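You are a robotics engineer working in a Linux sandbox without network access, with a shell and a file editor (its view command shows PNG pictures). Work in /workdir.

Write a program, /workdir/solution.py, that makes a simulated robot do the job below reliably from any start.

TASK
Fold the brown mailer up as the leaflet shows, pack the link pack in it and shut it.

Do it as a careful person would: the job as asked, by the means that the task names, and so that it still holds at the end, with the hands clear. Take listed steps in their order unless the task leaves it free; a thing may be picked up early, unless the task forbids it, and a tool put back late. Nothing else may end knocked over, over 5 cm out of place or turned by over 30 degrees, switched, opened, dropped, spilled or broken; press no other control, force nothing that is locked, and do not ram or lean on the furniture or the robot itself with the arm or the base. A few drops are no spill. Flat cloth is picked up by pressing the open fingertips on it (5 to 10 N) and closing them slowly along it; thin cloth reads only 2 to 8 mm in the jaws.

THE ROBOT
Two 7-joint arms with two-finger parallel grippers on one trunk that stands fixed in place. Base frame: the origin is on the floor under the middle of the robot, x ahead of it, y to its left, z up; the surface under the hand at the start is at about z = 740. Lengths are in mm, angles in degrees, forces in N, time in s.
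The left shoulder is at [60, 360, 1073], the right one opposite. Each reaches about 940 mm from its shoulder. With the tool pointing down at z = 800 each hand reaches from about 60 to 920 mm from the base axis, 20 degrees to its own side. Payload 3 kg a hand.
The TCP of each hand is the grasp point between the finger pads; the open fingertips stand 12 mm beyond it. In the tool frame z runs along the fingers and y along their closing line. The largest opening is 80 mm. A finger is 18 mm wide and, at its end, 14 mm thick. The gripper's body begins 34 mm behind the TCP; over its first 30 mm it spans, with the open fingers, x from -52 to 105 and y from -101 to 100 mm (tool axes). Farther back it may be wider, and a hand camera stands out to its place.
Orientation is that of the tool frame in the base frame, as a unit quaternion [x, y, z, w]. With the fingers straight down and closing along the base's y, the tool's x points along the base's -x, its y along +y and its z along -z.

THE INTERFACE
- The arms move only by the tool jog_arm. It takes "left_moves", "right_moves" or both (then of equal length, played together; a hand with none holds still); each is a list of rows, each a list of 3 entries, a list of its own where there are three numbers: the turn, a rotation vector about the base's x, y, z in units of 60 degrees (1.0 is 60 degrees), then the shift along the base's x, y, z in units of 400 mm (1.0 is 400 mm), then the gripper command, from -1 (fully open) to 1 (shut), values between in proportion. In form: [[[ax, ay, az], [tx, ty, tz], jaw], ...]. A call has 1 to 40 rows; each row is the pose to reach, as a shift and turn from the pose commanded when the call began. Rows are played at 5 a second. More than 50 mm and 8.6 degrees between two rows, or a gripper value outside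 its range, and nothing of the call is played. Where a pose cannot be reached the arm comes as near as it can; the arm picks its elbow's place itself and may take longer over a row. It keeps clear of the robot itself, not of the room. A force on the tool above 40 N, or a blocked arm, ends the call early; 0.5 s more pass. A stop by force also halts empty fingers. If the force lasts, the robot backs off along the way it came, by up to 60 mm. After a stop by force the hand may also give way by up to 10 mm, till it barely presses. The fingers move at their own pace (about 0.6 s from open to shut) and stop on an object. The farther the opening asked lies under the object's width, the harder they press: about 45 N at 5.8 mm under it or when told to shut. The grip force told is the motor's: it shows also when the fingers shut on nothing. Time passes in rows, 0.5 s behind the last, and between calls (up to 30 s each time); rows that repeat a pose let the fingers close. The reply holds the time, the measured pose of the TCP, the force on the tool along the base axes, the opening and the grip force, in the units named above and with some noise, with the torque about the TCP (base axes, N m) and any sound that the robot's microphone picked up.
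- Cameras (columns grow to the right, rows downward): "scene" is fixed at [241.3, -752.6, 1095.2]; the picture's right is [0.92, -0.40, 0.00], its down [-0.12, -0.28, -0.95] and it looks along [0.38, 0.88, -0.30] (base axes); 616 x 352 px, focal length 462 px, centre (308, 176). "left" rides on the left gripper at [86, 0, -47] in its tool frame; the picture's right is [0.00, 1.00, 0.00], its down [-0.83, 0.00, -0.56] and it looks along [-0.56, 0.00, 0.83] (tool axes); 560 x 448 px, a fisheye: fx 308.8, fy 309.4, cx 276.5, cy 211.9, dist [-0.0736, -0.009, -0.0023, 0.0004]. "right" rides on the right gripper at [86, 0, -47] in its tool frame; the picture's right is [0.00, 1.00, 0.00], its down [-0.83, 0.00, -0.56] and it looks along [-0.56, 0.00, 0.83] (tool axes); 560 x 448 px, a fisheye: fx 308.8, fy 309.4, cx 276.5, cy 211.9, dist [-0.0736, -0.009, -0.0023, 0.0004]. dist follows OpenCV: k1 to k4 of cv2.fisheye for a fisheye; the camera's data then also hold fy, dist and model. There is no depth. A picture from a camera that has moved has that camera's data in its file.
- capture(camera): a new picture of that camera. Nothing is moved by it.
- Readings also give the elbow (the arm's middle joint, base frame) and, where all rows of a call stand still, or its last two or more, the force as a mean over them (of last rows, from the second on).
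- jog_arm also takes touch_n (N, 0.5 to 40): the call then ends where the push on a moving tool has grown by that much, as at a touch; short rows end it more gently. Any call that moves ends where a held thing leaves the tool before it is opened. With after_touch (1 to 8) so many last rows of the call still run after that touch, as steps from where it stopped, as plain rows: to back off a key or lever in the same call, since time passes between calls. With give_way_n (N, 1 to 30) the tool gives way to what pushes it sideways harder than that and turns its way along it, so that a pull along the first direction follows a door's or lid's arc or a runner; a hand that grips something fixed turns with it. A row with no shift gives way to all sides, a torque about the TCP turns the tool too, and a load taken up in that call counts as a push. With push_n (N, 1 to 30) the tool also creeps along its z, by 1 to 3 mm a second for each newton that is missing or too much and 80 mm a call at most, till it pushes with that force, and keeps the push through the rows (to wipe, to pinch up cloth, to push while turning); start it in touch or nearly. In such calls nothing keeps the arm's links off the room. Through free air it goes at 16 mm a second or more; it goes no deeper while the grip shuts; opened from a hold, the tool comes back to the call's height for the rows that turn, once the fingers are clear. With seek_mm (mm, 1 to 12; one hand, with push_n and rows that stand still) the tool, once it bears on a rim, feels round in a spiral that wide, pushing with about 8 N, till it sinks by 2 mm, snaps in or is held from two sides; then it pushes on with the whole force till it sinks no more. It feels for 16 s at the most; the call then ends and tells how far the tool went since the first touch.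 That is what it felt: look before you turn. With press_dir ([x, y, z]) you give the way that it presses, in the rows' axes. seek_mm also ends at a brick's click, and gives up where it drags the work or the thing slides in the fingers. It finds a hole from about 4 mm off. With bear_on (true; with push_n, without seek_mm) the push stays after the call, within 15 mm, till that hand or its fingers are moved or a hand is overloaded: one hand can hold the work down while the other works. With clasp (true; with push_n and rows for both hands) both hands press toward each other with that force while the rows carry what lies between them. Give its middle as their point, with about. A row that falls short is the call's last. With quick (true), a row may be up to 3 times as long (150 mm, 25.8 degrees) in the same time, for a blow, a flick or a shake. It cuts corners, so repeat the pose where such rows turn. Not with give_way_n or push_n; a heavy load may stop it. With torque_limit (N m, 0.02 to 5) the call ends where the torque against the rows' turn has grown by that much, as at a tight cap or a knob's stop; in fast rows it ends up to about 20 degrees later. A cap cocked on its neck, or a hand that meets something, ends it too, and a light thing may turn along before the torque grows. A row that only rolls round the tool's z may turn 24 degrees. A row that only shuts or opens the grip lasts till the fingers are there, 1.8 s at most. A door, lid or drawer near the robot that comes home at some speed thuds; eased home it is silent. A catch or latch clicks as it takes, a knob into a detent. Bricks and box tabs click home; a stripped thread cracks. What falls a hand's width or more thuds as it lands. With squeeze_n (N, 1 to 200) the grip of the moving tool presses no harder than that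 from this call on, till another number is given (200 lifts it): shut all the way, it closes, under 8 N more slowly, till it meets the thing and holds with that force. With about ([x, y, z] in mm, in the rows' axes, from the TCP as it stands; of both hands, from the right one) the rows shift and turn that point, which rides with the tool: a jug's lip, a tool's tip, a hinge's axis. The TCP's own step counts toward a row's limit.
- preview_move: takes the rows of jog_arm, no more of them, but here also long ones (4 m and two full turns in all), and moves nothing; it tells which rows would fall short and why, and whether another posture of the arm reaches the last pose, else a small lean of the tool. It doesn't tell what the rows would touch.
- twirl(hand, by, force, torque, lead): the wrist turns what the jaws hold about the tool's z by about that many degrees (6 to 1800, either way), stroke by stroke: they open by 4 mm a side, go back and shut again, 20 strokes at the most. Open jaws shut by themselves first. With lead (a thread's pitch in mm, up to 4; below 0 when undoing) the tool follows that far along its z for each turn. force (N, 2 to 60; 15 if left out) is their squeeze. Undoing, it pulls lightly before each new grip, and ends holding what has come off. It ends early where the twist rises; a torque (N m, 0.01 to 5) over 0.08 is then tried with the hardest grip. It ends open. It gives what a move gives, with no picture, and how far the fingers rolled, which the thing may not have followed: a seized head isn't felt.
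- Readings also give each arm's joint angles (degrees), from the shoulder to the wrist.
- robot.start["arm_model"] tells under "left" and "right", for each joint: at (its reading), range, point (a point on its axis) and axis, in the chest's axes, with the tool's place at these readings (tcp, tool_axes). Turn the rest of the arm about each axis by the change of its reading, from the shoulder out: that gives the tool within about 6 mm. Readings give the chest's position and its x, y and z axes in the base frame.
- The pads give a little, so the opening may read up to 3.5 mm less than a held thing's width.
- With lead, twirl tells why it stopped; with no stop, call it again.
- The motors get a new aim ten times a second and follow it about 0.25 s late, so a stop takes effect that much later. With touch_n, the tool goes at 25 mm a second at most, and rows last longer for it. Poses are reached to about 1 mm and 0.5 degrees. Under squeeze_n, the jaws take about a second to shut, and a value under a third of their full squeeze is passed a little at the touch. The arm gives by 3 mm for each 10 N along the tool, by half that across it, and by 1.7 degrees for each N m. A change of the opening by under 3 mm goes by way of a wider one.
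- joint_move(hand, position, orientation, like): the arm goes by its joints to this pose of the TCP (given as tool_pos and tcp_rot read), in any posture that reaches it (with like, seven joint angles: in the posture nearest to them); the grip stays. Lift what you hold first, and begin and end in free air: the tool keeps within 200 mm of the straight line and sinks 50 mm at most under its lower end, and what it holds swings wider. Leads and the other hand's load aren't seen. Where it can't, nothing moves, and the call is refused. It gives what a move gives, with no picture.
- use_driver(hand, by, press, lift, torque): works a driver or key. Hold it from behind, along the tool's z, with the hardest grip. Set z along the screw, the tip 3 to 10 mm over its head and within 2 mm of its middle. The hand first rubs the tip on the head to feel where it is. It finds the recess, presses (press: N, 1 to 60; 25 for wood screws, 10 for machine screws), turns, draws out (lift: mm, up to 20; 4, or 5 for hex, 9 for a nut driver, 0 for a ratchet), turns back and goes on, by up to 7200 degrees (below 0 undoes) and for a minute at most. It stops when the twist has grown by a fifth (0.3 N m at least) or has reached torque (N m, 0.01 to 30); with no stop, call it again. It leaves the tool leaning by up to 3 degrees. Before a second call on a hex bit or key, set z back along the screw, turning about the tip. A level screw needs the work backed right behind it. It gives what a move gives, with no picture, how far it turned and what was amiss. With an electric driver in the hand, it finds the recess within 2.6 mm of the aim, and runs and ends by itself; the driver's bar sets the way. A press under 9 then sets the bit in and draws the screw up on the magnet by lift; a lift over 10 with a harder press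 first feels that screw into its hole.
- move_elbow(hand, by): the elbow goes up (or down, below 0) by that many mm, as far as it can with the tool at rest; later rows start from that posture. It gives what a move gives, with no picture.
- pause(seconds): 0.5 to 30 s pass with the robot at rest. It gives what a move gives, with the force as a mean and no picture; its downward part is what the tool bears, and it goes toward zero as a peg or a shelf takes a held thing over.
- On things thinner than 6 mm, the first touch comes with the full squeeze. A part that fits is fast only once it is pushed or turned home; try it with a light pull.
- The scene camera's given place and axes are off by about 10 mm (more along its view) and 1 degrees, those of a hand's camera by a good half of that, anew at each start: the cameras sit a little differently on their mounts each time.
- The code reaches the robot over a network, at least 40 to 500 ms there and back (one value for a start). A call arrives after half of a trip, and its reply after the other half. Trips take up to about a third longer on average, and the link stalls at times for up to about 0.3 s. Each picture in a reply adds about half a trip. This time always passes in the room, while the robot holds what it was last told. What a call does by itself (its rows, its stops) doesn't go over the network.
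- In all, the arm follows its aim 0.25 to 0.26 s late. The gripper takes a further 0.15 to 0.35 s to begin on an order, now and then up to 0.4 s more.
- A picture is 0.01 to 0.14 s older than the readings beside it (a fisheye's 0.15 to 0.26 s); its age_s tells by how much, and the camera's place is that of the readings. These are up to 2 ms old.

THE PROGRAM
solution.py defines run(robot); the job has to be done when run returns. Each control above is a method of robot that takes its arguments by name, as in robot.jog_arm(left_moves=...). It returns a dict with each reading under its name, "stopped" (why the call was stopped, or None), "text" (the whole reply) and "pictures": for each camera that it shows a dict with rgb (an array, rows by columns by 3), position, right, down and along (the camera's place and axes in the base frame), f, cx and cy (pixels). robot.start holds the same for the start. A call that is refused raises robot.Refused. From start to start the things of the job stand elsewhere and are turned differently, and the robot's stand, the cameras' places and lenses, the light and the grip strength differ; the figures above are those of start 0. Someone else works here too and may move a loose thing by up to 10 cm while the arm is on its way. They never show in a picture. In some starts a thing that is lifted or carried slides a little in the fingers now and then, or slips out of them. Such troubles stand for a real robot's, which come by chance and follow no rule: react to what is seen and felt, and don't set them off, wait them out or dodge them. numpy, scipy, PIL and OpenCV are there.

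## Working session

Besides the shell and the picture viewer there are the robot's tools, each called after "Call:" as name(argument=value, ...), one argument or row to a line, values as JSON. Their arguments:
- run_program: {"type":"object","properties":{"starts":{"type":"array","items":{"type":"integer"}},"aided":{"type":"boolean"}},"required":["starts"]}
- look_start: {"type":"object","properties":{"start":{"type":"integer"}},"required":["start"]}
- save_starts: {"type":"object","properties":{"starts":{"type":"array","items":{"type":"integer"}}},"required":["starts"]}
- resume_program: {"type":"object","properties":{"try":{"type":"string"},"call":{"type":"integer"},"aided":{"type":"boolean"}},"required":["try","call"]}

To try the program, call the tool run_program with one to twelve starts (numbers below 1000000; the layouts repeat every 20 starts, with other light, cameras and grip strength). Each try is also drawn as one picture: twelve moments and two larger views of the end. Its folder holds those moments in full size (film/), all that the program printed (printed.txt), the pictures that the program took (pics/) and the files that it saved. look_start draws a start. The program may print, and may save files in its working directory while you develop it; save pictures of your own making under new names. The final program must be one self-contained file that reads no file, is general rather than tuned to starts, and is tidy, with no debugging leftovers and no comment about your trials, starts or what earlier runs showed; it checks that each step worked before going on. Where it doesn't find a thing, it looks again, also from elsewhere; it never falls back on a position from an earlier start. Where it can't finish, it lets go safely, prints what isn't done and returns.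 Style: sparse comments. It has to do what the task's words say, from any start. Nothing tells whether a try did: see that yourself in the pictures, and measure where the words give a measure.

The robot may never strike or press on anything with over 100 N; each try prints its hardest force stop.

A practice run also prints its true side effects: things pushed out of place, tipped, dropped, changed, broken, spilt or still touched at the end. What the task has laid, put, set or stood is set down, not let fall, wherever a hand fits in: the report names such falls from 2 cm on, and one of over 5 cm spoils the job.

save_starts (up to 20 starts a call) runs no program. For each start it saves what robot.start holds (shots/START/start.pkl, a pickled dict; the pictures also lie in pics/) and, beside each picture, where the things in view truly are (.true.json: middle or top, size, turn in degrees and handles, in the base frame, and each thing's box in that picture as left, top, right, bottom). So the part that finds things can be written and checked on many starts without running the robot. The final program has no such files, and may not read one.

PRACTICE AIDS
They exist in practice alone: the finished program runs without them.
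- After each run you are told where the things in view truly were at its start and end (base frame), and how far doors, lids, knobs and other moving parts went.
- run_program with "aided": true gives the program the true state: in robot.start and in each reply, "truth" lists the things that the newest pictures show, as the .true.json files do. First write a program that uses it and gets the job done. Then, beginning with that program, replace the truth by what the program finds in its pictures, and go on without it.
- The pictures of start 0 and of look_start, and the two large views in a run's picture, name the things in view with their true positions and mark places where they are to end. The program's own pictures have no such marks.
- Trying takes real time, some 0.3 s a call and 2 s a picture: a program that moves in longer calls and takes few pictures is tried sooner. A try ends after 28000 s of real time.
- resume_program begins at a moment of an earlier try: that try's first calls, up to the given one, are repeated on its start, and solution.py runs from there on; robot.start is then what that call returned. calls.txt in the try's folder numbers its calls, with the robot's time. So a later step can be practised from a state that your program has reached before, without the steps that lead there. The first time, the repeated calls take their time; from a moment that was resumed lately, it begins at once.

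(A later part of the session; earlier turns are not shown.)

Call:
run_program(
  starts=[3,5,6,9,12,15,18,19,22],
  aided=true,
)

```text
start 3: the program ran to its end; ended at 752 s after 392 calls; force stops 1, the hardest at 40 N; side effects: none; picture: runs/054_start3/film.png
truly, at the start (base frame, mm): brown mailer middle [502.0, 66.0, 741.0], turned -177.0 degrees; link pack middle [399.0, 254.0, 755.0], turned -56.0 degrees; brown mailer inside top [502.0, 62.0, 743.0], turned -177.0 degrees; brown mailer left lid wing middle [598.0, -80.0, 741.0], turned to 0.0 degrees (shut 90.0, open 0.0); brown mailer tuck flap middle [512.0, -153.0, 741.0], turned to -0.0 degrees (shut 90.0, open 0.0); brown mailer lid middle [509.0, -83.0, 741.0], turned to -0.0 degrees (shut 90.0, open 0.0); leaflet middle [799.0, -20.0, 873.0], turned -90.0 degrees; brown mailer left back ear middle [607.0, -3.0, 741.0], turned to 0.0 degrees (shut 90.0, open 0.0); brown mailer back wall middle [505.0, -9.0, 741.0], turned to -0.0 degrees (shut 90.0, open 0.0); brown mailer right lid wing middle [420.0, -88.0, 741.0], turned to 0.0 degrees (shut 90.0, open 0.0); brown mailer front wall middle [499.0, 141.0, 741.0], turned to 0.0 degrees (shut 90.0, open 0.0); brown mailer left front ear middle [600.0, 145.0, 741.0], turned to -0.0 degrees (shut 90.0, open 0.0); brown mailer left outer wall middle [609.0, 71.0, 741.0], turned to -0.0 degrees (shut 90.0, open 0.0); brown mailer left wall top middle [637.0, 72.0, 741.0], turned to -0.0 degrees (shut 90.0, open 0.0); brown mailer left inner wall middle [663.0, 74.0, 741.0], turned to 0.0 degrees (shut 90.0, open 0.0); brown mailer right back ear middle [403.0, -13.0, 741.0], turned to 0.0 degrees (shut 90.0, open 0.0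)
truly, at the end (base frame, mm): brown mailer inside top [486.0, -73.0, 743.0], turned -90.0 degrees; brown mailer right wall top middle [482.0, -154.0, 789.0], turned to 95.0 degrees (shut 90.0, open 0.0); brown mailer right front ear middle [451.0, -153.0, 766.0], turned to 89.4 degrees (shut 90.0, open 0.0); brown mailer right outer wall middle [482.0, -157.0, 766.0], turned to 89.4 degrees (shut 90.0, open 0.0); brown mailer right lid wing middle [482.0, -145.0, 770.0], turned to 92.1 degrees (shut 90.0, open 0.0); brown mailer right inner wall middle [482.0, -150.0, 766.0], turned to 84.2 degrees (shut 90.0, open 0.0); brown mailer lid middle [482.0, -73.0, 787.0], turned to 91.0 degrees (shut 90.0, open 0.0); brown mailer left wall top middle [482.0, 7.0, 790.0], turned to 90.2 degrees (shut 90.0, open 0.0); brown mailer front wall middle [429.0, -73.0, 765.0], turned to 85.3 degrees (shut 90.0, open 0.0); brown mailer tuck flap middle [433.0, -73.0, 764.0], turned to 88.4 degrees (shut 90.0, open 0.0); brown mailer left outer wall middle [482.0, 10.0, 766.0], turned to 89.4 degrees (shut 90.0, open 0.0); brown mailer left front ear middle [451.0, 7.0, 766.0], turned to 89.4 degrees (shut 90.0, open 0.0); brown mailer left inner wall middle [482.0, 3.0, 766.0], turned to 88.9 degrees (shut 90.0, open 0.0); brown mailer left lid wing middle [482.0, -1.0, 770.0], turned to 88.6 degrees (shut 90.0, open 0.0); brown mailer back wall middle [533.0, -73.0, 766.0], turned to 91.6 degrees (shut 90.0, open 0.0)
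truly, parts that move: brown mailer left lid wing turns from 90 (shut) to 0 (open) degrees: 0 at the start, -0.5 to 159.8 on the way, 88.6 at the end; brown mailer tuck flap turns from 90 (shut) to 0 (open) degrees: -0 at the start, -0 to 109.5 on the way, 88.4 at the end; brown mailer lid turns from 90 (shut) to 0 (open) degrees: -0 at the start, -83.1 to 91 on the way, 91 at the end; brown mailer left back ear turns from 90 (shut) to 0 (open) degrees: 0 at the start, -56.3 to 160.4 on the way, 89.4 at the end; brown mailer back wall turns from 90 (shut) to 0 (open) degrees: -0 at the start, -0 to 156.3 on the way, 91.6 at the end; brown mailer right lid wing turns from 90 (shut) to 0 (open) degrees: 0 at the start, 0 to 166.1 on the way, 92.1 at the end; brown mailer front wall turns from 90 (shut) to 0 (open) degrees: 0 at the start, 0 to 154.3 on the way, 85.3 at the end; brown mailer left front ear turns from 90 (shut) to 0 (open) degrees: -0 at the start, -57 to 163.2 on the way, 89.4 at the end

start 5: the program ran to its end; ended at 660 s after 355 calls; force stops 0; side effects: none; picture: runs/054_start5/film.png
truly, at the start (base frame, mm): brown mailer middle [530.0, -34.0, 741.0], turned -170.0 degrees; link pack middle [593.0, 280.0, 755.0], turned -172.0 degrees; brown mailer inside top [531.0, -38.0, 743.0], turned -170.0 degrees; brown mailer left front ear middle [617.0, 57.0, 741.0], turned to -0.0 degrees (shut 90.0, open 0.0); brown mailer front wall middle [517.0, 40.0, 741.0], turned to 0.0 degrees (shut 90.0, open 0.0); brown mailer right lid wing middle [469.0, -198.0, 741.0], turned to 0.0 degrees (shut 90.0, open 0.0); brown mailer lid middle [557.0, -181.0, 741.0], turned to -0.0 degrees (shut 90.0, open 0.0); brown mailer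 tuck flap middle [569.0, -250.0, 741.0], turned to -0.0 degrees (shut 90.0, open 0.0); brown mailer back wall middle [543.0, -108.0, 741.0], turned to -0.0 degrees (shut 90.0, open 0.0); brown mailer right back ear middle [443.0, -125.0, 741.0], turned to 0.0 degrees (shut 90.0, open 0.0); brown mailer left lid wing middle [644.0, -166.0, 741.0], turned to 0.0 degrees (shut 90.0, open 0.0); brown mailer right front ear middle [416.0, 21.0, 741.0], turned to -0.0 degrees (shut 90.0, open 0.0); brown mailer right outer wall middle [424.0, -53.0, 741.0], turned to -0.0 degrees (shut 90.0, open 0.0); brown mailer left back ear middle [644.0, -89.0, 741.0], turned to 0.0 degrees (shut 90.0, open 0.0); brown mailer right wall top middle [397.0, -58.0, 741.0], turned to -0.0 degrees (shut 90.0, open 0.0); brown mailer left outer wall middle [636.0, -15.0, 741.0], turned to -0.0 degrees (shut 90.0, open 0.0)
truly, at the end (base frame, mm): brown mailer inside top [483.0, -74.0, 743.0], turned -90.0 degrees; brown mailer right wall top middle [479.0, -155.0, 789.0], turned to 94.7 degrees (shut 90.0, open 0.0); brown mailer right front ear middle [448.0, -154.0, 766.0], turned to 89.4 degrees (shut 90.0, open 0.0); brown mailer right outer wall middle [479.0, -158.0, 766.0], turned to 89.4 degrees (shut 90.0, open 0.0); brown mailer right lid wing middle [479.0, -147.0, 770.0], turned to 88.7 degrees (shut 90.0, open 0.0); brown mailer right inner wall middle [479.0, -151.0, 766.0], turned to 84.5 degrees (shut 90.0, open 0.0); brown mailer lid middle [480.0, -74.0, 787.0], turned to 91.0 degrees (shut 90.0, open 0.0); brown mailer left wall top middle [480.0, 6.0, 790.0], turned to 90.5 degrees (shut 90.0, open 0.0); brown mailer front wall middle [426.0, -74.0, 765.0], turned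 to 85.1 degrees (shut 90.0, open 0.0); brown mailer tuck flap middle [430.0, -74.0, 764.0], turned to 88.4 degrees (shut 90.0, open 0.0); brown mailer left outer wall middle [480.0, 9.0, 766.0], turned to 89.4 degrees (shut 90.0, open 0.0); brown mailer left front ear middle [449.0, 6.0, 766.0], turned to 89.4 degrees (shut 90.0, open 0.0); brown mailer back wall middle [530.0, -75.0, 766.0], turned to 91.6 degrees (shut 90.0, open 0.0); brown mailer left inner wall middle [480.0, 2.0, 766.0], turned to 88.7 degrees (shut 90.0, open 0.0); brown mailer left lid wing middle [480.0, -2.0, 770.0], turned to 89.0 degrees (shut 90.0, open 0.0)
truly, parts that move: brown mailer left front ear turns from 90 (shut) to 0 (open) degrees: -0 at the start, -56.6 to 159.7 on the way, 89.4 at the end; brown mailer front wall turns from 90 (shut) to 0 (open) degrees: 0 at the start, 0 to 154.2 on the way, 85.1 at the end; brown mailer right lid wing turns from 90 (shut) to 0 (open) degrees: 0 at the start, 0 to 162.7 on the way, 88.7 at the end; brown mailer lid turns from 90 (shut) to 0 (open) degrees: -0 at the start, -83.6 to 91 on the way, 91 at the end; brown mailer tuck flap turns from 90 (shut) to 0 (open) degrees: -0 at the start, -0.2 to 108.9 on the way, 88.4 at the end; brown mailer back wall turns from 90 (shut) to 0 (open) degrees: -0 at the start, -0 to 156 on the way, 91.6 at the end; brown mailer right back ear turns from 90 (shut) to 0 (open) degrees: 0 at the start, -56.1 to 172 on the way, 89.4 at the end; brown mailer left lid wing turns from 90 (shut) to 0 (open) degrees: 0 at the start, -0.1 to 162.7 on the way, 89 at the end

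start 6: the program ran to its end; ended at 812 s after 429 calls; force stops 2, the hardest at 40 N; side effects: none; picture: runs/054_start6/film.png
truly, at the start (base frame, mm): brown mailer middle [472.0, -36.0, 741.0], turned -135.0 degrees; link pack middle [579.0, 200.0, 755.0], turned -85.0 degrees; brown mailer inside top [474.0, -39.0, 743.0], turned -135.0 degrees; brown mailer lid middle [577.0, -142.0, 741.0], turned to -0.0 degrees (shut 90.0, open 0.0); brown mailer right lid wing middle [515.0, -205.0, 741.0], turned to 0.0 degrees (shut 90.0, open 0.0); brown mailer tuck flap middle [626.0, -191.0, 741.0], turned to -0.0 degrees (shut 90.0, open 0.0); brown mailer back wall middle [525.0, -89.0, 741.0], turned to -0.0 degrees (shut 90.0, open 0.0); brown mailer right back ear middle [452.0, -160.0, 741.0], turned to 0.0 degrees (shut 90.0, open 0.0); brown mailer left front ear middle [491.0, 89.0, 741.0], turned to -0.0 degrees (shut 90.0, open 0.0); brown mailer left lid wing middle [641.0, -80.0, 741.0], turned to 0.0 degrees (shut 90.0, open 0.0); brown mailer left back ear middle [596.0, -16.0, 741.0], turned to 0.0 degrees (shut 90.0, open 0.0); brown mailer right outer wall middle [395.0, -112.0, 741.0], turned to -0.0 degrees (shut 90.0, open 0.0); brown mailer right wall top middle [376.0, -131.0, 741.0], turned to -0.0 degrees (shut 90.0, open 0.0); brown mailer left inner wall middle [586.0, 78.0, 741.0], turned to 0.0 degrees (shut 90.0, open 0.0); leaflet middle [840.0, -117.0, 873.0], turned -71.0 degrees; brown mailer left wall top middle [567.0, 59.0, 741.0], turned to -0.0 degrees (shut 90.0, open 0.0)
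truly, at the end (base frame, mm): brown mailer inside top [467.0, -80.0, 743.0], turned -90.0 degrees; brown mailer right wall top middle [463.0, -160.0, 789.0], turned to 95.0 degrees (shut 90.0, open 0.0); brown mailer right outer wall middle [463.0, -163.0, 766.0], turned to 89.4 degrees (shut 90.0, open 0.0); brown mailer right front ear middle [431.0, -160.0, 766.0], turned to 89.4 degrees (shut 90.0, open 0.0); brown mailer right lid wing middle [463.0, -151.0, 770.0], turned to 93.3 degrees (shut 90.0, open 0.0); brown mailer right inner wall middle [463.0, -156.0, 766.0], turned to 84.1 degrees (shut 90.0, open 0.0); brown mailer lid middle [463.0, -80.0, 787.0], turned to 91.0 degrees (shut 90.0, open 0.0); brown mailer left wall top middle [464.0, 1.0, 790.0], turned to 89.9 degrees (shut 90.0, open 0.0); brown mailer tuck flap middle [414.0, -80.0, 764.0], turned to 88.3 degrees (shut 90.0, open 0.0); brown mailer front wall middle [410.0, -79.0, 765.0], turned to 85.3 degrees (shut 90.0, open 0.0); brown mailer back wall middle [514.0, -80.0, 766.0], turned to 91.6 degrees (shut 90.0, open 0.0); brown mailer left outer wall middle [464.0, 4.0, 766.0], turned to 89.4 degrees (shut 90.0, open 0.0); brown mailer left front ear middle [432.0, 1.0, 766.0], turned to 89.4 degrees (shut 90.0, open 0.0); brown mailer left inner wall middle [464.0, -3.0, 766.0], turned to 89.3 degrees (shut 90.0, open 0.0); brown mailer left lid wing middle [463.0, -7.0, 770.0], turned to 88.6 degrees (shut 90.0, open 0.0)
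truly, parts that move: brown mailer lid turns from 90 (shut) to 0 (open) degrees: -0 at the start, -81.7 to 91 on the way, 91 at the end; brown mailer right lid wing turns from 90 (shut) to 0 (open) degrees: 0 at the start, 0 to 166.5 on the way, 93.3 at the end; brown mailer tuck flap turns from 90 (shut) to 0 (open) degrees: -0 at the start, -0.1 to 107.5 on the way, 88.3 at the end; brown mailer back wall turns from 90 (shut) to 0 (open) degrees: -0 at the start, -0 to 155 on the way, 91.6 at the end; brown mailer right back ear turns from 90 (shut) to 0 (open) degrees: 0 at the start, -50.8 to 172 on the way, 89.4 at the end; brown mailer left front ear turns from 90 (shut) to 0 (open) degrees: -0 at the start, -57.5 to 161.6 on the way, 89.4 at the end; brown mailer left lid wing turns from 90 (shut) to 0 (open) degrees: 0 at the start, 0 to 158.4 on the way, 88.6 at the end; brown mailer left back ear turns from 90 (shut) to 0 (open) degrees: 0 at the start, -50.8 to 172 on the way, 89.4 at the end

start 9: the program ran to its end; ended at 696 s after 281 calls; force stops 1, the hardest at 40 N; side effects: mailer right side is still touched; mailer right inner is still touched; picture: runs/054_start9/film.png
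truly, at the start (base frame, mm): brown mailer middle [422.0, -45.0, 741.0], turned 169.0 degrees; link pack middle [577.0, 206.0, 755.0], turned -28.0 degrees; brown mailer inside top [422.0, -49.0, 743.0], turned 169.0 degrees; leaflet middle [786.0, -165.0, 873.0], turned -99.0 degrees; brown mailer left front ear middle [537.0, 8.0, 741.0], turned to -0.0 degrees (shut 90.0, open 0.0); brown mailer front wall middle [437.0, 29.0, 741.0], turned to 0.0 degrees (shut 90.0, open 0.0); brown mailer left lid wing middle [480.0, -210.0, 741.0], turned to 0.0 degrees (shut 90.0, open 0.0); brown mailer left back ear middle [508.0, -138.0, 741.0], turned to 0.0 degrees (shut 90.0, open 0.0); brown mailer left inner wall middle [581.0, -77.0, 741.0], turned to -0.0 degrees (shut 90.0, open 0.0); brown mailer left wall top middle [555.0, -71.0, 741.0], turned to -0.0 degrees (shut 90.0, open 0.0); brown mailer right front ear middle [337.0, 48.0, 741.0], turned to -0.0 degrees (shut 90.0, open 0.0); brown mailer left outer wall middle [528.0, -66.0, 741.0], turned to -0.0 degrees (shut 90.0, open 0.0); brown mailer lid middle [393.0, -192.0, 741.0], turned to -0.0 degrees (shut 90.0, open 0.0); brown mailer tuck flap middle [379.0, -260.0, 741.0], turned to -0.0 degrees (shut 90.0, open 0.0); brown mailer back wall middle [408.0, -119.0, 741.0], turned to -0.0 degrees (shut 90.0, open 0.0); brown mailer right outer wall middle [317.0, -24.0, 741.0], turned to -0.0 degrees (shut 90.0, open 0.0)
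truly, at the end (base frame, mm): brown mailer middle [394.0, -329.0, 965.0], turned -62.0 degrees; link pack middle [577.0, 206.0, 755.0], turned -28.0 degrees; brown mailer inside top [397.0, -329.0, 963.0], turned -62.0 degrees; brown mailer right front ear middle [429.0, -372.0, 1035.0], turned to 88.7 degrees (shut 90.0, open 0.0); brown mailer right outer wall middle [448.0, -383.0, 1012.0], turned to 84.0 degrees (shut 90.0, open 0.0); brown mailer right inner wall middle [448.0, -360.0, 1007.0], turned to 80.8 degrees (shut 90.0, open 0.0); brown mailer right wall top middle [467.0, -368.0, 1020.0], turned to 57.8 degrees (shut 90.0, open 0.0); brown mailer front wall middle [384.0, -304.0, 1017.0], turned to 86.8 degrees (shut 90.0, open 0.0); brown mailer right lid wing middle [535.0, -354.0, 989.0], turned to 0.0 degrees (shut 90.0, open 0.0); brown mailer back wall middle [439.0, -326.0, 929.0], turned to 86.6 degrees (shut 90.0, open 0.0); brown mailer lid middle [497.0, -284.0, 949.0], turned to -0.6 degrees (shut 90.0, open 0.0); brown mailer left inner wall middle [381.0, -254.0, 939.0], turned to 89.0 degrees (shut 90.0, open 0.0); brown mailer left wall top middle [396.0, -238.0, 945.0], turned to 90.2 degrees (shut 90.0, open 0.0); brown mailer left outer wall middle [377.0, -249.0, 935.0], turned to 89.4 degrees (shut 90.0, open 0.0); brown mailer tuck flap middle [552.0, -245.0, 967.0], turned to 0.8 degrees (shut 90.0, open 0.0); brown mailer left lid wing middle [461.0, -213.0, 909.0], turned to 0.1 degrees (shut 90.0, open 0.0)
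truly, parts that move: brown mailer left front ear turns from 90 (shut) to 0 (open) degrees: -0 at the start, -52.6 to 164.1 on the way, 89.4 at the end; brown mailer front wall turns from 90 (shut) to 0 (open) degrees: 0 at the start, 0 to 153 on the way, 86.8 at the end; brown mailer left lid wing turns from 90 (shut) to 0 (open) degrees: 0 at the start, 0 to 0.2 on the way, 0.1 at the end; brown mailer left back ear turns from 90 (shut) to 0 (open) degrees: 0 at the start, -49.4 to 172 on the way, 89.4 at the end; brown mailer left inner wall turns from 90 (shut) to 0 (open) degrees: -0 at the start, -0 to 111.8 on the way, 89 at the end; brown mailer left wall top turns from 90 (shut) to 0 (open) degrees: -0 at the start, -0.5 to 97.9 on the way, 90.2 at the end; brown mailer right front ear turns from 90 (shut) to 0 (open) degrees: -0 at the start, -52.6 to 162.8 on the way, 88.7 at the end; brown mailer left outer wall turns from 90 (shut) to 0 (open) degrees: -0 at the start, -0 to 90.1 on the way, 89.4 at the end
Not done: roll the right side in, fold the left wing, fold the right wing, crease the tuck flap and open the lid, put the pack in, shut the lid. Reason: the mailer is not to be made out.

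start 12: the program ran to its end; ended at 796 s after 366 calls; force stops 0; side effects: none; picture: runs/054_start12/film.png
truly, at the start (base frame, mm): brown mailer middle [515.0, -56.0, 741.0], turned 48.0 degrees; link pack middle [620.0, 176.0, 755.0], turned -64.0 degrees; brown mailer inside top [512.0, -53.0, 743.0], turned 48.0 degrees; brown mailer left front ear middle [503.0, -181.0, 741.0], turned to -0.0 degrees (shut 90.0, open 0.0); brown mailer left inner wall middle [408.0, -177.0, 741.0], turned to 0.0 degrees (shut 90.0, open 0.0); brown mailer left wall top middle [426.0, -157.0, 741.0], turned to 0.0 degrees (shut 90.0, open 0.0); brown mailer left outer wall middle [444.0, -136.0, 741.0], turned to -0.0 degrees (shut 90.0, open 0.0); brown mailer right lid wing middle [462.0, 111.0, 741.0], turned to 0.0 degrees (shut 90.0, open 0.0); brown mailer left back ear middle [392.0, -83.0, 741.0], turned to 0.0 degrees (shut 90.0, open 0.0); brown mailer right back ear middle [528.0, 70.0, 741.0], turned to 0.0 degrees (shut 90.0, open 0.0); brown mailer front wall middle [572.0, -106.0, 741.0], turned to 0.0 degrees (shut 90.0, open 0.0); brown mailer right inner wall middle [622.0, 65.0, 741.0], turned to -0.0 degrees (shut 90.0, open 0.0); brown mailer right wall top middle [605.0, 45.0, 741.0], turned to -0.0 degrees (shut 90.0, open 0.0); brown mailer right outer wall middle [587.0, 25.0, 741.0], turned to -0.0 degrees (shut 90.0, open 0.0); brown mailer back wall middle [459.0, -6.0, 741.0], turned to -0.0 degrees (shut 90.0, open 0.0); brown mailer lid middle [404.0, 43.0, 741.0], turned to -0.0 degrees (shut 90.0, open 0.0)
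truly, at the end (base frame, mm): brown mailer inside top [482.0, -82.0, 743.0], turned -89.0 degrees; brown mailer right wall top middle [479.0, -162.0, 789.0], turned to 95.0 degrees (shut 90.0, open 0.0); brown mailer right front ear middle [448.0, -162.0, 766.0], turned to 89.4 degrees (shut 90.0, open 0.0); brown mailer right outer wall middle [479.0, -165.0, 766.0], turned to 89.4 degrees (shut 90.0, open 0.0); brown mailer right lid wing middle [479.0, -153.0, 770.0], turned to 93.5 degrees (shut 90.0, open 0.0); brown mailer right inner wall middle [479.0, -158.0, 766.0], turned to 84.1 degrees (shut 90.0, open 0.0); brown mailer lid middle [478.0, -82.0, 787.0], turned to 91.0 degrees (shut 90.0, open 0.0); brown mailer front wall middle [425.0, -82.0, 765.0], turned to 85.2 degrees (shut 90.0, open 0.0); brown mailer tuck flap middle [429.0, -82.0, 765.0], turned to 88.3 degrees (shut 90.0, open 0.0); brown mailer left wall top middle [477.0, -1.0, 790.0], turned to 90.4 degrees (shut 90.0, open 0.0); brown mailer back wall middle [529.0, -81.0, 766.0], turned to 91.5 degrees (shut 90.0, open 0.0); brown mailer left outer wall middle [477.0, 2.0, 766.0], turned to 89.4 degrees (shut 90.0, open 0.0); brown mailer left front ear middle [446.0, -2.0, 766.0], turned to 89.4 degrees (shut 90.0, open 0.0); brown mailer left inner wall middle [477.0, -5.0, 766.0], turned to 88.7 degrees (shut 90.0, open 0.0); brown mailer left lid wing middle [477.0, -10.0, 770.0], turned to 90.8 degrees (shut 90.0, open 0.0)
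truly, parts that move: brown mailer left front ear turns from 90 (shut) to 0 (open) degrees: -0 at the start, -63 to 161 on the way, 89.4 at the end; brown mailer left inner wall turns from 90 (shut) to 0 (open) degrees: 0 at the start, 0 to 105.4 on the way, 88.7 at the end; brown mailer left wall top turns from 90 (shut) to 0 (open) degrees: 0 at the start, -0.5 to 98.4 on the way, 90.4 at the end; brown mailer left outer wall turns from 90 (shut) to 0 (open) degrees: -0 at the start, -0 to 90.3 on the way, 89.4 at the end; brown mailer right lid wing turns from 90 (shut) to 0 (open) degrees: 0 at the start, -0.1 to 167.2 on the way, 93.5 at the end; brown mailer left back ear turns from 90 (shut) to 0 (open) degrees: 0 at the start, -53.6 to 164.3 on the way, 89.4 at the end; brown mailer right back ear turns from 90 (shut) to 0 (open) degrees: 0 at the start, -53.6 to 172 on the way, 89.4 at the end; brown mailer front wall turns from 90 (shut) to 0 (open) degrees: 0 at the start, 0 to 156.1 on the way, 85.2 at the end

start 15: the program ran to its end; ended at 702 s after 358 calls; force stops 0; side effects: none; picture: runs/054_start15/film.png
truly, at the start (base frame, mm): brown mailer middle [607.0, -3.0, 741.0], turned 154.0 degrees; link pack middle [518.0, 335.0, 755.0], turned 89.0 degrees; brown mailer inside top [605.0, -6.0, 743.0], turned 154.0 degrees; leaflet middle [897.0, -163.0, 873.0], turned -98.0 degrees; brown mailer left back ear middle [666.0, -114.0, 741.0], turned to 0.0 degrees (shut 90.0, open 0.0); brown mailer left lid wing middle [620.0, -177.0, 741.0], turned to 0.0 degrees (shut 90.0, open 0.0); brown mailer left wall top middle [728.0, -62.0, 741.0], turned to -0.0 degrees (shut 90.0, open 0.0); brown mailer left outer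 wall middle [704.0, -50.0, 741.0], turned to -0.0 degrees (shut 90.0, open 0.0); brown mailer left inner wall middle [752.0, -74.0, 741.0], turned to 0.0 degrees (shut 90.0, open 0.0); brown mailer lid middle [541.0, -137.0, 741.0], turned to -0.0 degrees (shut 90.0, open 0.0); brown mailer back wall middle [574.0, -71.0, 741.0], turned to -0.0 degrees (shut 90.0, open 0.0); brown mailer right front ear middle [549.0, 109.0, 741.0], turned to -0.0 degrees (shut 90.0, open 0.0); brown mailer tuck flap middle [510.0, -200.0, 741.0], turned to -0.0 degrees (shut 90.0, open 0.0); brown mailer left front ear middle [732.0, 19.0, 741.0], turned to -0.0 degrees (shut 90.0, open 0.0); brown mailer right inner wall middle [463.0, 69.0, 741.0], turned to 0.0 degrees (shut 90.0, open 0.0); brown mailer right wall top middle [486.0, 57.0, 741.0], turned to -0.0 degrees (shut 90.0, open 0.0)
truly, at the end (base frame, mm): brown mailer inside top [484.0, -77.0, 743.0], turned -90.0 degrees; brown mailer right wall top middle [479.0, -157.0, 789.0], turned to 95.0 degrees (shut 90.0, open 0.0); brown mailer right front ear middle [448.0, -157.0, 766.0], turned to 89.4 degrees (shut 90.0, open 0.0); brown mailer right outer wall middle [479.0, -160.0, 766.0], turned to 89.4 degrees (shut 90.0, open 0.0); brown mailer right lid wing middle [479.0, -149.0, 770.0], turned to 88.9 degrees (shut 90.0, open 0.0); brown mailer right inner wall middle [479.0, -153.0, 766.0], turned to 84.1 degrees (shut 90.0, open 0.0); brown mailer lid middle [480.0, -77.0, 787.0], turned to 91.0 degrees (shut 90.0, open 0.0); brown mailer left wall top middle [480.0, 3.0, 789.0], turned to 90.7 degrees (shut 90.0, open 0.0); brown mailer front wall middle [426.0, -77.0, 765.0], turned to 85.3 degrees (shut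 90.0, open 0.0); brown mailer tuck flap middle [431.0, -77.0, 765.0], turned to 88.4 degrees (shut 90.0, open 0.0); brown mailer left outer wall middle [480.0, 7.0, 766.0], turned to 89.4 degrees (shut 90.0, open 0.0); brown mailer left front ear middle [449.0, 3.0, 766.0], turned to 89.4 degrees (shut 90.0, open 0.0); brown mailer back wall middle [531.0, -77.0, 766.0], turned to 91.6 degrees (shut 90.0, open 0.0); brown mailer left inner wall middle [480.0, 0.0, 766.0], turned to 88.4 degrees (shut 90.0, open 0.0); brown mailer left lid wing middle [480.0, -4.0, 770.0], turned to 88.6 degrees (shut 90.0, open 0.0)
truly, parts that move: brown mailer left back ear turns from 90 (shut) to 0 (open) degrees: 0 at the start, -55.3 to 172 on the way, 89.4 at the end; brown mailer left lid wing turns from 90 (shut) to 0 (open) degrees: 0 at the start, -0.2 to 159.9 on the way, 88.6 at the end; brown mailer left wall top turns from 90 (shut) to 0 (open) degrees: -0 at the start, -0.4 to 98.8 on the way, 90.7 at the end; brown mailer left outer wall turns from 90 (shut) to 0 (open) degrees: -0 at the start, -0 to 90.5 on the way, 89.4 at the end; brown mailer left inner wall turns from 90 (shut) to 0 (open) degrees: 0 at the start, 0 to 109.1 on the way, 88.4 at the end; brown mailer lid turns from 90 (shut) to 0 (open) degrees: -0 at the start, -82.5 to 91 on the way, 91 at the end; brown mailer back wall turns from 90 (shut) to 0 (open) degrees: -0 at the start, -0 to 155.8 on the way, 91.6 at the end; brown mailer right front ear turns from 90 (shut) to 0 (open) degrees: -0 at the start, -61.8 to 166 on the way, 89.4 at the end

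start 18: the program ran to its end; ended at 824 s after 383 calls; force stops 0; side effects: none; picture: runs/054_start18/film.png
truly, at the start (base frame, mm): brown mailer middle [521.0, -39.0, 741.0], turned 167.0 degrees; link pack middle [502.0, 355.0, 755.0], turned -78.0 degrees; brown mailer inside top [520.0, -43.0, 743.0], turned 167.0 degrees; brown mailer lid middle [486.0, -184.0, 741.0], turned to -0.0 degrees (shut 90.0, open 0.0); brown mailer left lid wing middle [573.0, -206.0, 741.0], turned to 0.0 degrees (shut 90.0, open 0.0); brown mailer back wall middle [503.0, -113.0, 741.0], turned to -0.0 degrees (shut 90.0, open 0.0); brown mailer left back ear middle [603.0, -134.0, 741.0], turned to 0.0 degrees (shut 90.0, open 0.0); brown mailer tuck flap middle [470.0, -253.0, 741.0], turned to -0.0 degrees (shut 90.0, open 0.0); brown mailer right lid wing middle [399.0, -165.0, 741.0], turned to 0.0 degrees (shut 90.0, open 0.0); brown mailer right back ear middle [404.0, -88.0, 741.0], turned to 0.0 degrees (shut 90.0, open 0.0); brown mailer left outer wall middle [625.0, -64.0, 741.0], turned to -0.0 degrees (shut 90.0, open 0.0); brown mailer left wall top middle [652.0, -70.0, 741.0], turned to -0.0 degrees (shut 90.0, open 0.0); brown mailer left inner wall middle [678.0, -76.0, 741.0], turned to 0.0 degrees (shut 90.0, open 0.0); brown mailer right outer wall middle [416.0, -14.0, 741.0], turned to -0.0 degrees (shut 90.0, open 0.0); brown mailer front wall middle [538.0, 34.0, 741.0], turned to 0.0 degrees (shut 90.0, open 0.0); brown mailer right wall top middle [389.0, -8.0, 741.0], turned to -0.0 degrees (shut 90.0, open 0.0)
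truly, at the end (base frame, mm): brown mailer inside top [480.0, -71.0, 743.0], turned -90.0 degrees; brown mailer right wall top middle [477.0, -151.0, 789.0], turned to 95.1 degrees (shut 90.0, open 0.0); brown mailer right front ear middle [445.0, -151.0, 766.0], turned to 89.4 degrees (shut 90.0, open 0.0); brown mailer right outer wall middle [477.0, -154.0, 766.0], turned to 89.4 degrees (shut 90.0, open 0.0); brown mailer right lid wing middle [476.0, -142.0, 770.0], turned to 91.6 degrees (shut 90.0, open 0.0); brown mailer right inner wall middle [477.0, -147.0, 766.0], turned to 84.1 degrees (shut 90.0, open 0.0); brown mailer left wall top middle [476.0, 9.0, 789.0], turned to 91.2 degrees (shut 90.0, open 0.0); brown mailer lid middle [477.0, -71.0, 787.0], turned to 90.9 degrees (shut 90.0, open 0.0); brown mailer left outer wall middle [476.0, 13.0, 766.0], turned to 89.4 degrees (shut 90.0, open 0.0); brown mailer left front ear middle [445.0, 9.0, 766.0], turned to 89.4 degrees (shut 90.0, open 0.0); brown mailer front wall middle [423.0, -71.0, 765.0], turned to 85.3 degrees (shut 90.0, open 0.0); brown mailer tuck flap middle [427.0, -71.0, 765.0], turned to 88.4 degrees (shut 90.0, open 0.0); brown mailer left inner wall middle [476.0, 6.0, 766.0], turned to 87.9 degrees (shut 90.0, open 0.0); brown mailer left lid wing middle [476.0, 1.0, 770.0], turned to 90.3 degrees (shut 90.0, open 0.0); brown mailer back wall middle [527.0, -71.0, 766.0], turned to 91.6 degrees (shut 90.0, open 0.0)
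truly, parts that move: brown mailer lid turns from 90 (shut) to 0 (open) degrees: -0 at the start, -83.4 to 91 on the way, 90.9 at the end; brown mailer left lid wing turns from 90 (shut) to 0 (open) degrees: 0 at the start, -0.3 to 163 on the way, 90.3 at the end; brown mailer back wall turns from 90 (shut) to 0 (open) degrees: -0 at the start, -0 to 155.4 on the way, 91.6 at the end; brown mailer left back ear turns from 90 (shut) to 0 (open) degrees: 0 at the start, -53.1 to 164.2 on the way, 89.4 at the end; brown mailer tuck flap turns from 90 (shut) to 0 (open) degrees: -0 at the start, -0.4 to 109.8 on the way, 88.4 at the end; brown mailer right lid wing turns from 90 (shut) to 0 (open) degrees: 0 at the start, 0 to 164.4 on the way, 91.6 at the end; brown mailer right back ear turns from 90 (shut) to 0 (open) degrees: 0 at the start, -53.1 to 169.5 on the way, 89.4 at the end; brown mailer left outer wall turns from 90 (shut) to 0 (open) degrees: -0 at the start, -0 to 90.6 on the way, 89.4 at the end

start 19: the program ran to its end; ended at 778 s after 391 calls; force stops 0; side effects: none; picture: runs/054_start19/film.png
truly, at the start (base frame, mm): brown mailer middle [479.0, 0.0, 741.0], turned 94.0 degrees; link pack middle [473.0, 294.0, 755.0], turned -28.0 degrees; brown mailer inside top [475.0, 0.0, 743.0], turned 94.0 degrees; brown mailer left front ear middle [560.0, -97.0, 741.0], turned to -0.0 degrees (shut 90.0, open 0.0); brown mailer left outer wall middle [487.0, -107.0, 741.0], turned to -0.0 degrees (shut 90.0, open 0.0); brown mailer left wall top middle [489.0, -135.0, 741.0], turned to -0.0 degrees (shut 90.0, open 0.0); brown mailer left inner wall middle [490.0, -161.0, 741.0], turned to 0.0 degrees (shut 90.0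, open 0.0); brown mailer front wall middle [554.0, 5.0, 741.0], turned to 0.0 degrees (shut 90.0, open 0.0); brown mailer left back ear middle [412.0, -107.0, 741.0], turned to 0.0 degrees (shut 90.0, open 0.0); brown mailer back wall middle [404.0, -5.0, 741.0], turned to -0.0 degrees (shut 90.0, open 0.0); brown mailer left lid wing middle [335.0, -99.0, 741.0], turned to 0.0 degrees (shut 90.0, open 0.0); brown mailer right inner wall middle [468.0, 161.0, 741.0], turned to 0.0 degrees (shut 90.0, open 0.0); brown mailer right front ear middle [547.0, 107.0, 741.0], turned to -0.0 degrees (shut 90.0, open 0.0); brown mailer right outer wall middle [472.0, 107.0, 741.0], turned to -0.0 degrees (shut 90.0, open 0.0); brown mailer lid middle [330.0, -10.0, 741.0], turned to -0.0 degrees (shut 90.0, open 0.0); leaflet middle [816.0, -56.0, 873.0], turned -99.0 degrees
truly, at the end (base frame, mm): brown mailer inside top [480.0, -75.0, 743.0], turned -90.0 degrees; brown mailer right wall top middle [475.0, -155.0, 789.0], turned to 94.7 degrees (shut 90.0, open 0.0); brown mailer right outer wall middle [475.0, -159.0, 766.0], turned to 89.4 degrees (shut 90.0, open 0.0); brown mailer right front ear middle [444.0, -155.0, 766.0], turned to 89.4 degrees (shut 90.0, open 0.0); brown mailer right lid wing middle [475.0, -147.0, 770.0], turned to 89.4 degrees (shut 90.0, open 0.0); brown mailer right inner wall middle [475.0, -152.0, 766.0], turned to 84.4 degrees (shut 90.0, open 0.0); brown mailer lid middle [476.0, -75.0, 787.0], turned to 91.0 degrees (shut 90.0, open 0.0); brown mailer left wall top middle [476.0, 5.0, 790.0], turned to 90.4 degrees (shut 90.0, open 0.0); brown mailer front wall middle [422.0, -75.0, 765.0], turned to 85.2 degrees (shut 90.0, open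 0.0); brown mailer tuck flap middle [427.0, -75.0, 764.0], turned to 88.3 degrees (shut 90.0, open 0.0); brown mailer left outer wall middle [476.0, 8.0, 766.0], turned to 89.4 degrees (shut 90.0, open 0.0); brown mailer left front ear middle [445.0, 5.0, 766.0], turned to 89.4 degrees (shut 90.0, open 0.0); brown mailer back wall middle [527.0, -75.0, 766.0], turned to 91.6 degrees (shut 90.0, open 0.0); brown mailer left inner wall middle [476.0, 1.0, 766.0], turned to 88.8 degrees (shut 90.0, open 0.0); brown mailer left lid wing middle [476.0, -3.0, 770.0], turned to 89.0 degrees (shut 90.0, open 0.0)
truly, parts that move: brown mailer left front ear turns from 90 (shut) to 0 (open) degrees: -0 at the start, -51.2 to 165 on the way, 89.4 at the end; brown mailer left outer wall turns from 90 (shut) to 0 (open) degrees: -0 at the start, -0 to 90.6 on the way, 89.4 at the end; brown mailer left wall top turns from 90 (shut) to 0 (open) degrees: -0 at the start, -0.4 to 98.3 on the way, 90.4 at the end; brown mailer left inner wall turns from 90 (shut) to 0 (open) degrees: 0 at the start, 0 to 109.3 on the way, 88.8 at the end; brown mailer front wall turns from 90 (shut) to 0 (open) degrees: 0 at the start, 0 to 152.8 on the way, 85.2 at the end; brown mailer left back ear turns from 90 (shut) to 0 (open) degrees: 0 at the start, -40.5 to 172 on the way, 89.4 at the end; brown mailer back wall turns from 90 (shut) to 0 (open) degrees: -0 at the start, -0 to 152.1 on the way, 91.6 at the end; brown mailer left lid wing turns from 90 (shut) to 0 (open) degrees: 0 at the start, 0 to 161.7 on the way, 89 at the end

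start 22: the program ran to its end; ended at 875 s after 403 calls; force stops 0; side effects: none; picture: runs/054_start22/film.png
truly, at the start (base frame, mm): brown mailer middle [409.0, 27.0, 741.0], turned -142.0 degrees; link pack middle [501.0, 256.0, 755.0], turned 55.0 degrees; brown mailer inside top [412.0, 24.0, 743.0], turned -142.0 degrees; brown mailer lid middle [502.0, -91.0, 741.0], turned to -0.0 degrees (shut 90.0, open 0.0); brown mailer back wall middle [456.0, -33.0, 741.0], turned to -0.0 degrees (shut 90.0, open 0.0); brown mailer right lid wing middle [432.0, -146.0, 741.0], turned to 0.0 degrees (shut 90.0, open 0.0); brown mailer tuck flap middle [545.0, -146.0, 741.0], turned to -0.0 degrees (shut 90.0, open 0.0); brown mailer left lid wing middle [572.0, -36.0, 741.0], turned to 0.0 degrees (shut 90.0, open 0.0); brown mailer right back ear middle [375.0, -94.0, 741.0], turned to 0.0 degrees (shut 90.0, open 0.0); brown mailer left back ear middle [535.0, 32.0, 741.0], turned to 0.0 degrees (shut 90.0, open 0.0); brown mailer right outer wall middle [325.0, -39.0, 741.0], turned to -0.0 degrees (shut 90.0, open 0.0); brown mailer left outer wall middle [494.0, 93.0, 741.0], turned to -0.0 degrees (shut 90.0, open 0.0); brown mailer right wall top middle [303.0, -56.0, 741.0], turned to -0.0 degrees (shut 90.0, open 0.0); brown mailer left wall top middle [515.0, 110.0, 741.0], turned to -0.0 degrees (shut 90.0, open 0.0); brown mailer right inner wall middle [282.0, -73.0, 741.0], turned to 0.0 degrees (shut 90.0, open 0.0); brown mailer front wall middle [363.0, 86.0, 741.0], turned to 0.0 degrees (shut 90.0, open 0.0)
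truly, at the end (base frame, mm): brown mailer inside top [484.0, -73.0, 743.0], turned -89.0 degrees; brown mailer right wall top middle [481.0, -153.0, 789.0], turned to 94.9 degrees (shut 90.0, open 0.0); brown mailer right front ear middle [450.0, -154.0, 766.0], turned to 89.4 degrees (shut 90.0, open 0.0); brown mailer right outer wall middle [481.0, -157.0, 766.0], turned to 89.4 degrees (shut 90.0, open 0.0); brown mailer right inner wall middle [481.0, -149.0, 766.0], turned to 84.2 degrees (shut 90.0, open 0.0); brown mailer right lid wing middle [481.0, -144.0, 770.0], turned to 94.2 degrees (shut 90.0, open 0.0); brown mailer lid middle [480.0, -73.0, 787.0], turned to 90.9 degrees (shut 90.0, open 0.0); brown mailer left wall top middle [478.0, 7.0, 790.0], turned to 90.0 degrees (shut 90.0, open 0.0); brown mailer front wall middle [426.0, -74.0, 765.0], turned to 85.2 degrees (shut 90.0, open 0.0); brown mailer tuck flap middle [431.0, -74.0, 765.0], turned to 88.4 degrees (shut 90.0, open 0.0); brown mailer left outer wall middle [478.0, 10.0, 766.0], turned to 89.4 degrees (shut 90.0, open 0.0); brown mailer left front ear middle [447.0, 6.0, 766.0], turned to 89.4 degrees (shut 90.0, open 0.0); brown mailer left inner wall middle [478.0, 3.0, 766.0], turned to 89.1 degrees (shut 90.0, open 0.0); brown mailer left lid wing middle [478.0, -1.0, 770.0], turned to 90.0 degrees (shut 90.0, open 0.0); brown mailer back wall middle [531.0, -72.0, 766.0], turned to 91.6 degrees (shut 90.0, open 0.0)
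truly, parts that move: brown mailer lid turns from 90 (shut) to 0 (open) degrees: -0 at the start, -81.9 to 91 on the way, 90.9 at the end; brown mailer back wall turns from 90 (shut) to 0 (open) degrees: -0 at the start, -0 to 154.8 on the way, 91.6 at the end; brown mailer right lid wing turns from 90 (shut) to 0 (open) degrees: 0 at the start, 0 to 172 on the way, 94.2 at the end; brown mailer tuck flap turns from 90 (shut) to 0 (open) degrees: -0 at the start, -0 to 111.1 on the way, 88.4 at the end; brown mailer left lid wing turns from 90 (shut) to 0 (open) degrees: 0 at the start, 0 to 162.3 on the way, 90 at the end; brown mailer right back ear turns from 90 (shut) to 0 (open) degrees: 0 at the start, -51.2 to 172 on the way, 89.4 at the end; brown mailer left back ear turns from 90 (shut) to 0 (open) degrees: 0 at the start, -51.2 to 170.5 on the way, 89.4 at the end; brown mailer right outer wall turns from 90 (shut) to 0 (open) degrees: -0 at the start, -0 to 90.5 on the way, 89.4 at the end
```

```bash
cd /workdir; ./sm 054
```

```text
## 054_start3
! STOP 79 raise_back:234 row 6 (left hand): 40 N 
! STOP 337 fold_wing:413 row 1 (right hand): the held thing left the tool
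== end 392 751.5 F85 B92 L91 T88
## 054_start5
== end 355 659.6 F85 B92 L91 T88
## 054_start6
! STOP 176 slip_under:190<roll_side:334 row 4 (left hand): 40 N 
! STOP 202 slip_under:190<roll_side:334 row 4 (left hand): 40 N 
! TROUBLE 377 pack_in:482 the pack is not in the jaws
== end 429 810.9 F85 B92 L91 T88
## 054_start9
! STOP 253 seat:308<roll_side:350 row 3 (right hand): 40 N 
# look 261  m=0.187 d [39.6,67.7,2.1] ro45/86 rt0/62 ri0/82 2.2s
# look 261  m=0.146 d [51.8,-1.8,2.1] ro20/86 rt10/62 ri8/82 2.6s
! TROUBLE 261  the mailer is not to be made out
# look 267  m=0.280 d [-57.1,7.8,2.4] B92/87 L5/-0/86/62/82 3.4s
# look 267  m=0.194 d [62.2,-56.2,2.2] ro48/86 rt38/62 ri14/82 2.4s
! TROUBLE 267  the mailer is not to be made out
# look 273  m=0.543 d [108.0,152.6,-30.9] F82/87 ro27/84 rt-7/57 ri-6/81 1.9s
# look 273  m=0.326 d [30.4,132.2,5.1] F81/87 ro45/84 rt0/57 ri0/81 1.9s
! TROUBLE 273  the mailer is not to be made out
# look 279  m=0.509 d [73.5,87.2,-30.2] ro45/84 rt0/58 ri0/81 3.1s
# look 279  m=0.359 d [104.3,28.4,3.7] F80/87 B91/87 ro45/84 rt0/58 ri0/81 3.4s
! TROUBLE 279  the mailer is not to be made out
! GAVE UP the mailer is not to be made out
== end 281 695.9 F87 B87 rt58 ri81
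## 054_start12
== end 366 794.5 F85 B92 L91 T88
## 054_start15
== end 358 700.8 F85 B92 L91 T88
## 054_start18
! STOP 179 slip_under:192<roll_side:334 row 1 (right hand): the held thing left the tool
# look 191  m=0.069 d [-0.4,0.0,-0.2] F88/74 lo0/1 lt0/0 li0/0 3.6s
# look 196 take_front:176<hold_for:259 m=0.117 d [-4.6,-0.0,1.5] F88/74 lo0/1 lt0/0 li0/0 3.5s
== end 383 822.4 F85 B92 L91 T88
## 054_start19
! TROUBLE 41 raise_front:116 the front wall slipped off the finger
== end 391 777.2 F85 B92 L91 T88
## 054_start22
! TROUBLE 46 raise_front:116 the front wall slipped off the finger
! REFUSED 61 raise_front:100 it found no way there; nothing moved
== end 403 873.0 F85 B92 L91 T88
```

```bash
cd /workdir && grep '^==' runs/054_start9/log.txt | cut -c1-60; ./lr 054_start9 195 262
```

```text
== 0 find the blank and the pack call 0 t 0.0 
== 1 raise the front wall call 16 t 30.8 
== 2 raise the back wall call 55 t 112.5 F88 lfe-24 rfe-24
== 3 fold the right ears in call 105 t 219.2 F87 B89 lbe-23 
== 4 fold the left ears in call 136 t 287.8 F88 B87 lbe-22 l
== 5 roll the left side in call 172 t 362.0 F88 B90 lbe94 lf
== 6 roll the right side in call 211 t 445.4 F87 B87 lbe89 l
== end 281 695.9 F87 B87 lbe89 lfe89 lo89 lt90 li89 rbe89 rf
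195 roll_side:348 R [181.5,-17.5,278.4] F [0,0,0] w 35.7 | F87 B87 lbe94 lt78 li8 rbe95 [453,-189] -90
196 roll_side:349 L [-70.2,-3.4,11] F [1,0,1] w 30.4 | F87 B87 lt98 li56 rbe95 [454,-190] -90
197 seat:308<350 L [-72.5,-3.3,11.1] F [0,-1,0] w 24.3 | F87 B87 lt98 li61 rbe95 [455,-189] -89
198 seat:308<350 L [-74.9,-3.4,11.1] F [0,0,0] w 20.1 | F87 B87 lt84 li82 rbe95 [455,-189] -89
! STOP 198 seat:308<350 row 3 (left hand): the held thing left the tool
199 seat:308<350 L [-77.7,-2.6,11.7] F [1,0,0] w 15.3 | F87 B87 lt71 li107 rbe95 [456,-190] -89
200 seat:308<350 L [-79.3,-1.5,11.8] F [0,0,-1] w 11 | F87 B87 lt71 li107 rbe95 [457,-188] -89
201 seat:308<350 L [-79.7,-2.6,11.7] F [0,0,0] w 9 | F87 B87 lt68 li112 rbe95 [456,-188] -89
202 seat:309<350 L [-79.7,-2.6,11.7] F [0,0,0] w 9.1 | F87 B87 lt68 li112 rbe95 [456,-188] -89
203 seat:310<350 L [-77.9,-1,4.2] F [-3,-5,24] w 9.4 | F87 B87 rbe95 [456,-190] -89 heard: click
204 roll_side:351 L [-77.5,-0.3,4.6] F [0,-1,0] w 40.4 | F87 B87 rbe95 [457,-190] -89
205 roll_side:351 L [-80.5,-3.1,62.3] F [0,0,-1] w 40.4 | F87 B87 rbe95 [457,-190] -89
206 roll_side:352 L [-80.9,-33.5,63.1] F [-1,-1,0] w 40.4 | F87 B87 rbe95 [457,-190] -89
207 inspect:268<353 L [-79.5,-33.6,118.3] F [0,0,-1] w 40.4 | F87 B87 rbe95 [457,-190] -89
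208 inspect:268<353 L [-38.2,-120.2,164] F [0,-1,1] w 40.4 | F87 B87 rbe95 [457,-190] -89
209 inspect:268<353 L [-227.9,0.3,160.8] F [0,0,0] w 40.4 | F87 B87 rbe95 [457,-190] -89
# look 211 inspect:269<353 m=0.008 d [0.3,-2.3,-0.6]/89/90/89 0.9s
212 take_front:175<259 L [-108.5,-123,122.8] F [0,0,0] w 40.4 | F87 B87 rbe95 [457,-190] -89
213 take_front:175<259 L [-75.7,-80.3,119.1] F [0,-1,0] w 40.4 | F87 B87 rbe95 [457,-190] -89
# look 215 take_front:176<259 m=0.018 d [0.5,-2.9,-0.6] ro0/0 rt0/-0 ri0/0 3.8s
216 take_front:177<259 L [-48.4,-53.2,28.5] F [0,0,0] w 35.2 | F87 B87 rbe95 [457,-190] -89
217 take_front:178<259 L [-48.4,-53.2,28.5] F [1,0,0] w 2.8 | F87 B87 rbe95 [457,-190] -89
218 take_front:181<259 L [-168.5,-57.2,28.6] F [1,0,4] w 2.8 | F87 B87 rbe95 [452,-71] -90
# look 220 take_front:183<259 m=0.003 d [0.1,-0.7,0.1] ro0/0 rt0/-0 ri0/0 0.4s
221 roll_side:331 R [220.9,-25.5,122.2] F [0,0,1] w 35.7 | F87 B87 rbe95 [452,-71] -90
# look 223 roll_side:332 m=0.013 d [0.5,0.9,0.5] ro0/0 rt0/-0 ri0/0 3.9s
224 slip_under:190<334 R [221.1,-23.7,8.6] F [0,0,0] w 0 | F87 B87 rbe95 [452,-71] -90
225 slip_under:191<334 L [-44.1,-61.9,58.7] F [0,0,0] w 2.8 | F87 B87 rbe95 [449,-73,792] -90
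226 slip_under:192<334 R [180.2,-25.1,9.3] F [-1,0,0] w 0 | F87 B87 rbe95 [449,-73,791] -90
227 slip_under:193<334 L [-44.7,-52.8,28.7] F [-1,1,2] w 2.8 | F87 B87 rbe95 ro9 rt5 ri4 [452,-72] -90
228 roll_side:335 L [-44.7,-52.8,28.7] F [0,-1,8] w 2.8 | F87 B87 rbe95 ro9 rt5 ri4 [452,-72] -90
# look 230 roll_side:336 m=0.011 d [1.5,1.1,0] ro8/9 rt4/5 ri4/4 1.0s
231 roll_side:338 R [92.3,-24.9,42.9] F [0,0,1] w 0 | F87 B87 rbe95 [453,-72] -90
232 roll_side:339 R [200.5,-26.3,23.5] F [0,1,0] w 0 | F87 B87 rbe95 ro42 [452,-72] -90
233 roll_side:343 R [199.9,-24.6,91.1] F [-1,0,0] w 0 | F87 B87 rbe95 ro42 [452,-72] -90
234 roll_side:343 R [248.8,-3.1,96.1] F [1,0,0] w 0 | F87 B87 rbe95 ro42 [453,-72] -90
235 roll_side:343 R [202.2,-3.4,89.5] F [-1,0,0] w 0 | F87 B87 rbe95 ro42 [453,-72] -90
# look 237 roll_side:344 m=0.006 d [-0,0.1,-0] ro45/42 rt0/0 ri0/1 0.9s
238 roll_side:345 R [203.3,-3.3,40] F [0,0,1] w 29.7 | F87 B87 rbe95 ro42 [453,-72] -90
239 roll_side:346 R [73.2,-2.3,47.9] F [-1,1,3] w 30.2 | F87 B87 rbe95 rt68 ri10 [453,-72] -90
240 roll_side:347 L [-46.5,-53.2,28.4] F [1,0,1] w 35.9 | F87 B87 rbe95 rt69 ri10 [453,-72] -90
241 roll_side:347 L [-66.1,-55,64.2] F [0,-1,1] w 35.9 | F87 B87 rbe95 rt70 ri10 [453,-72] -90
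242 roll_side:348 L [-66.7,-55.8,157.6] F [-1,0,0] w 35.9 | F87 B87 rbe95 rt70 ri9 [453,-72] -90
243 roll_side:348 L [-382.1,-16.8,278.2] F [0,0,0] w 35.9 | F87 B87 rbe95 rt74 ri8 [453,-72] -90
244 roll_side:349 R [70.2,-2.5,11.7] F [-1,-1,1] w 30.3 | F87 B87 rbe93 rt98 ri53 [453,-72] -90
245 seat:308<350 R [73,-2.3,12.6] F [0,-1,1] w 25.3 | F87 B87 rt84 ri75 [454,-72] -90
! STOP 245 seat:308<350 row 3 (right hand): the held thing left the tool
246 seat:308<350 R [75.5,-2.6,11.4] F [0,1,1] w 20.4 | F87 B87 rt83 ri82 [453,-72] -90
247 seat:308<350 R [77.8,-2.6,11.5] F [0,0,1] w 15 | F87 B87 rt71 ri107 [453,-70] -90
248 seat:308<350 R [79.5,-3.2,11.6] F [-1,0,-1] w 9.2 | F87 B87 rt70 ri110 [453,-71] -90
249 seat:308<350 R [79.6,-3.1,11.7] F [0,0,0] w 9.1 | F87 B87 rt69 ri111 [453,-71] -90
250 seat:309<350 R [79.6,-3.1,11.7] F [0,0,0] w 9.1 | F87 B87 rt69 ri111 [453,-71] -90
251 seat:310<350 R [79.4,-2.9,11.3] F [3,-7,24] w 9.2 | F87 B87 rt72 ri108 [453,-71] -90
252 seat:317<350 R [79.4,-2.8,11.2] F [3,-6,23] w 9.2 | F87 B87 rt73 ri108 [453,-71] -90
253 seat:308<350 R [72.4,-3.9,5.8] F [-1,0,1] w 25.2 | F87 B87 rt82 ri80 [454,-71] -90
! STOP 253 seat:308<350 row 3 (right hand): the force on the tool passed its limit at 40 N 
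! TROUBLE 253 seat:308<350 row 3 (right hand): the force on the tool passed its limit at 40 N 
254 withdraw:540 R [72.3,-2.9,6.5] F [-1,2,0] w 36.3 | F87 B87 rt75 ri78 [454,-73] -90
255 withdraw:540 R [72.6,-3.3,56.1] F [0,0,-1] w 35.9 | F87 B87 ro86 rt64 ri82 [453,-79,777] -90
256 withdraw:545 R [73.7,-3.9,217.8] F [1,0,-1] w 35.9 | F87 B87 ro86 rt64 ri82 [452,-80,937] -89
257 withdraw:545 R [298.3,-16,278.3] F [0,1,-1] w 35.8 | F87 B87 ro86 rt64 ri83 [433,-306,995] -87
258  L [-282,-17.7,358.4] F [0,0,-1] w 35.9 | F87 B87 ro86 rt62 ri82 [428,-310,985] -84
259  R [137.9,-17.4,358.6] F [1,1,0] w 35.8 | F87 B87 ro86 rt62 ri82 [423,-149,1067] -82
# look 261  m=0.187 d [39.6,67.7,2.1] ro45/86 rt0/62 ri0/82 2.2s
# look 261  m=0.146 d [51.8,-1.8,2.1] ro20/86 rt10/62 ri8/82 2.6s
! TROUBLE 261  the mailer is not to be made out
262 withdraw:545 R [298.4,-16,278.3] F [0,1,0] w 35.8 | F87 B87 ro86 rt62 ri82 [429,-309,985] -84
```

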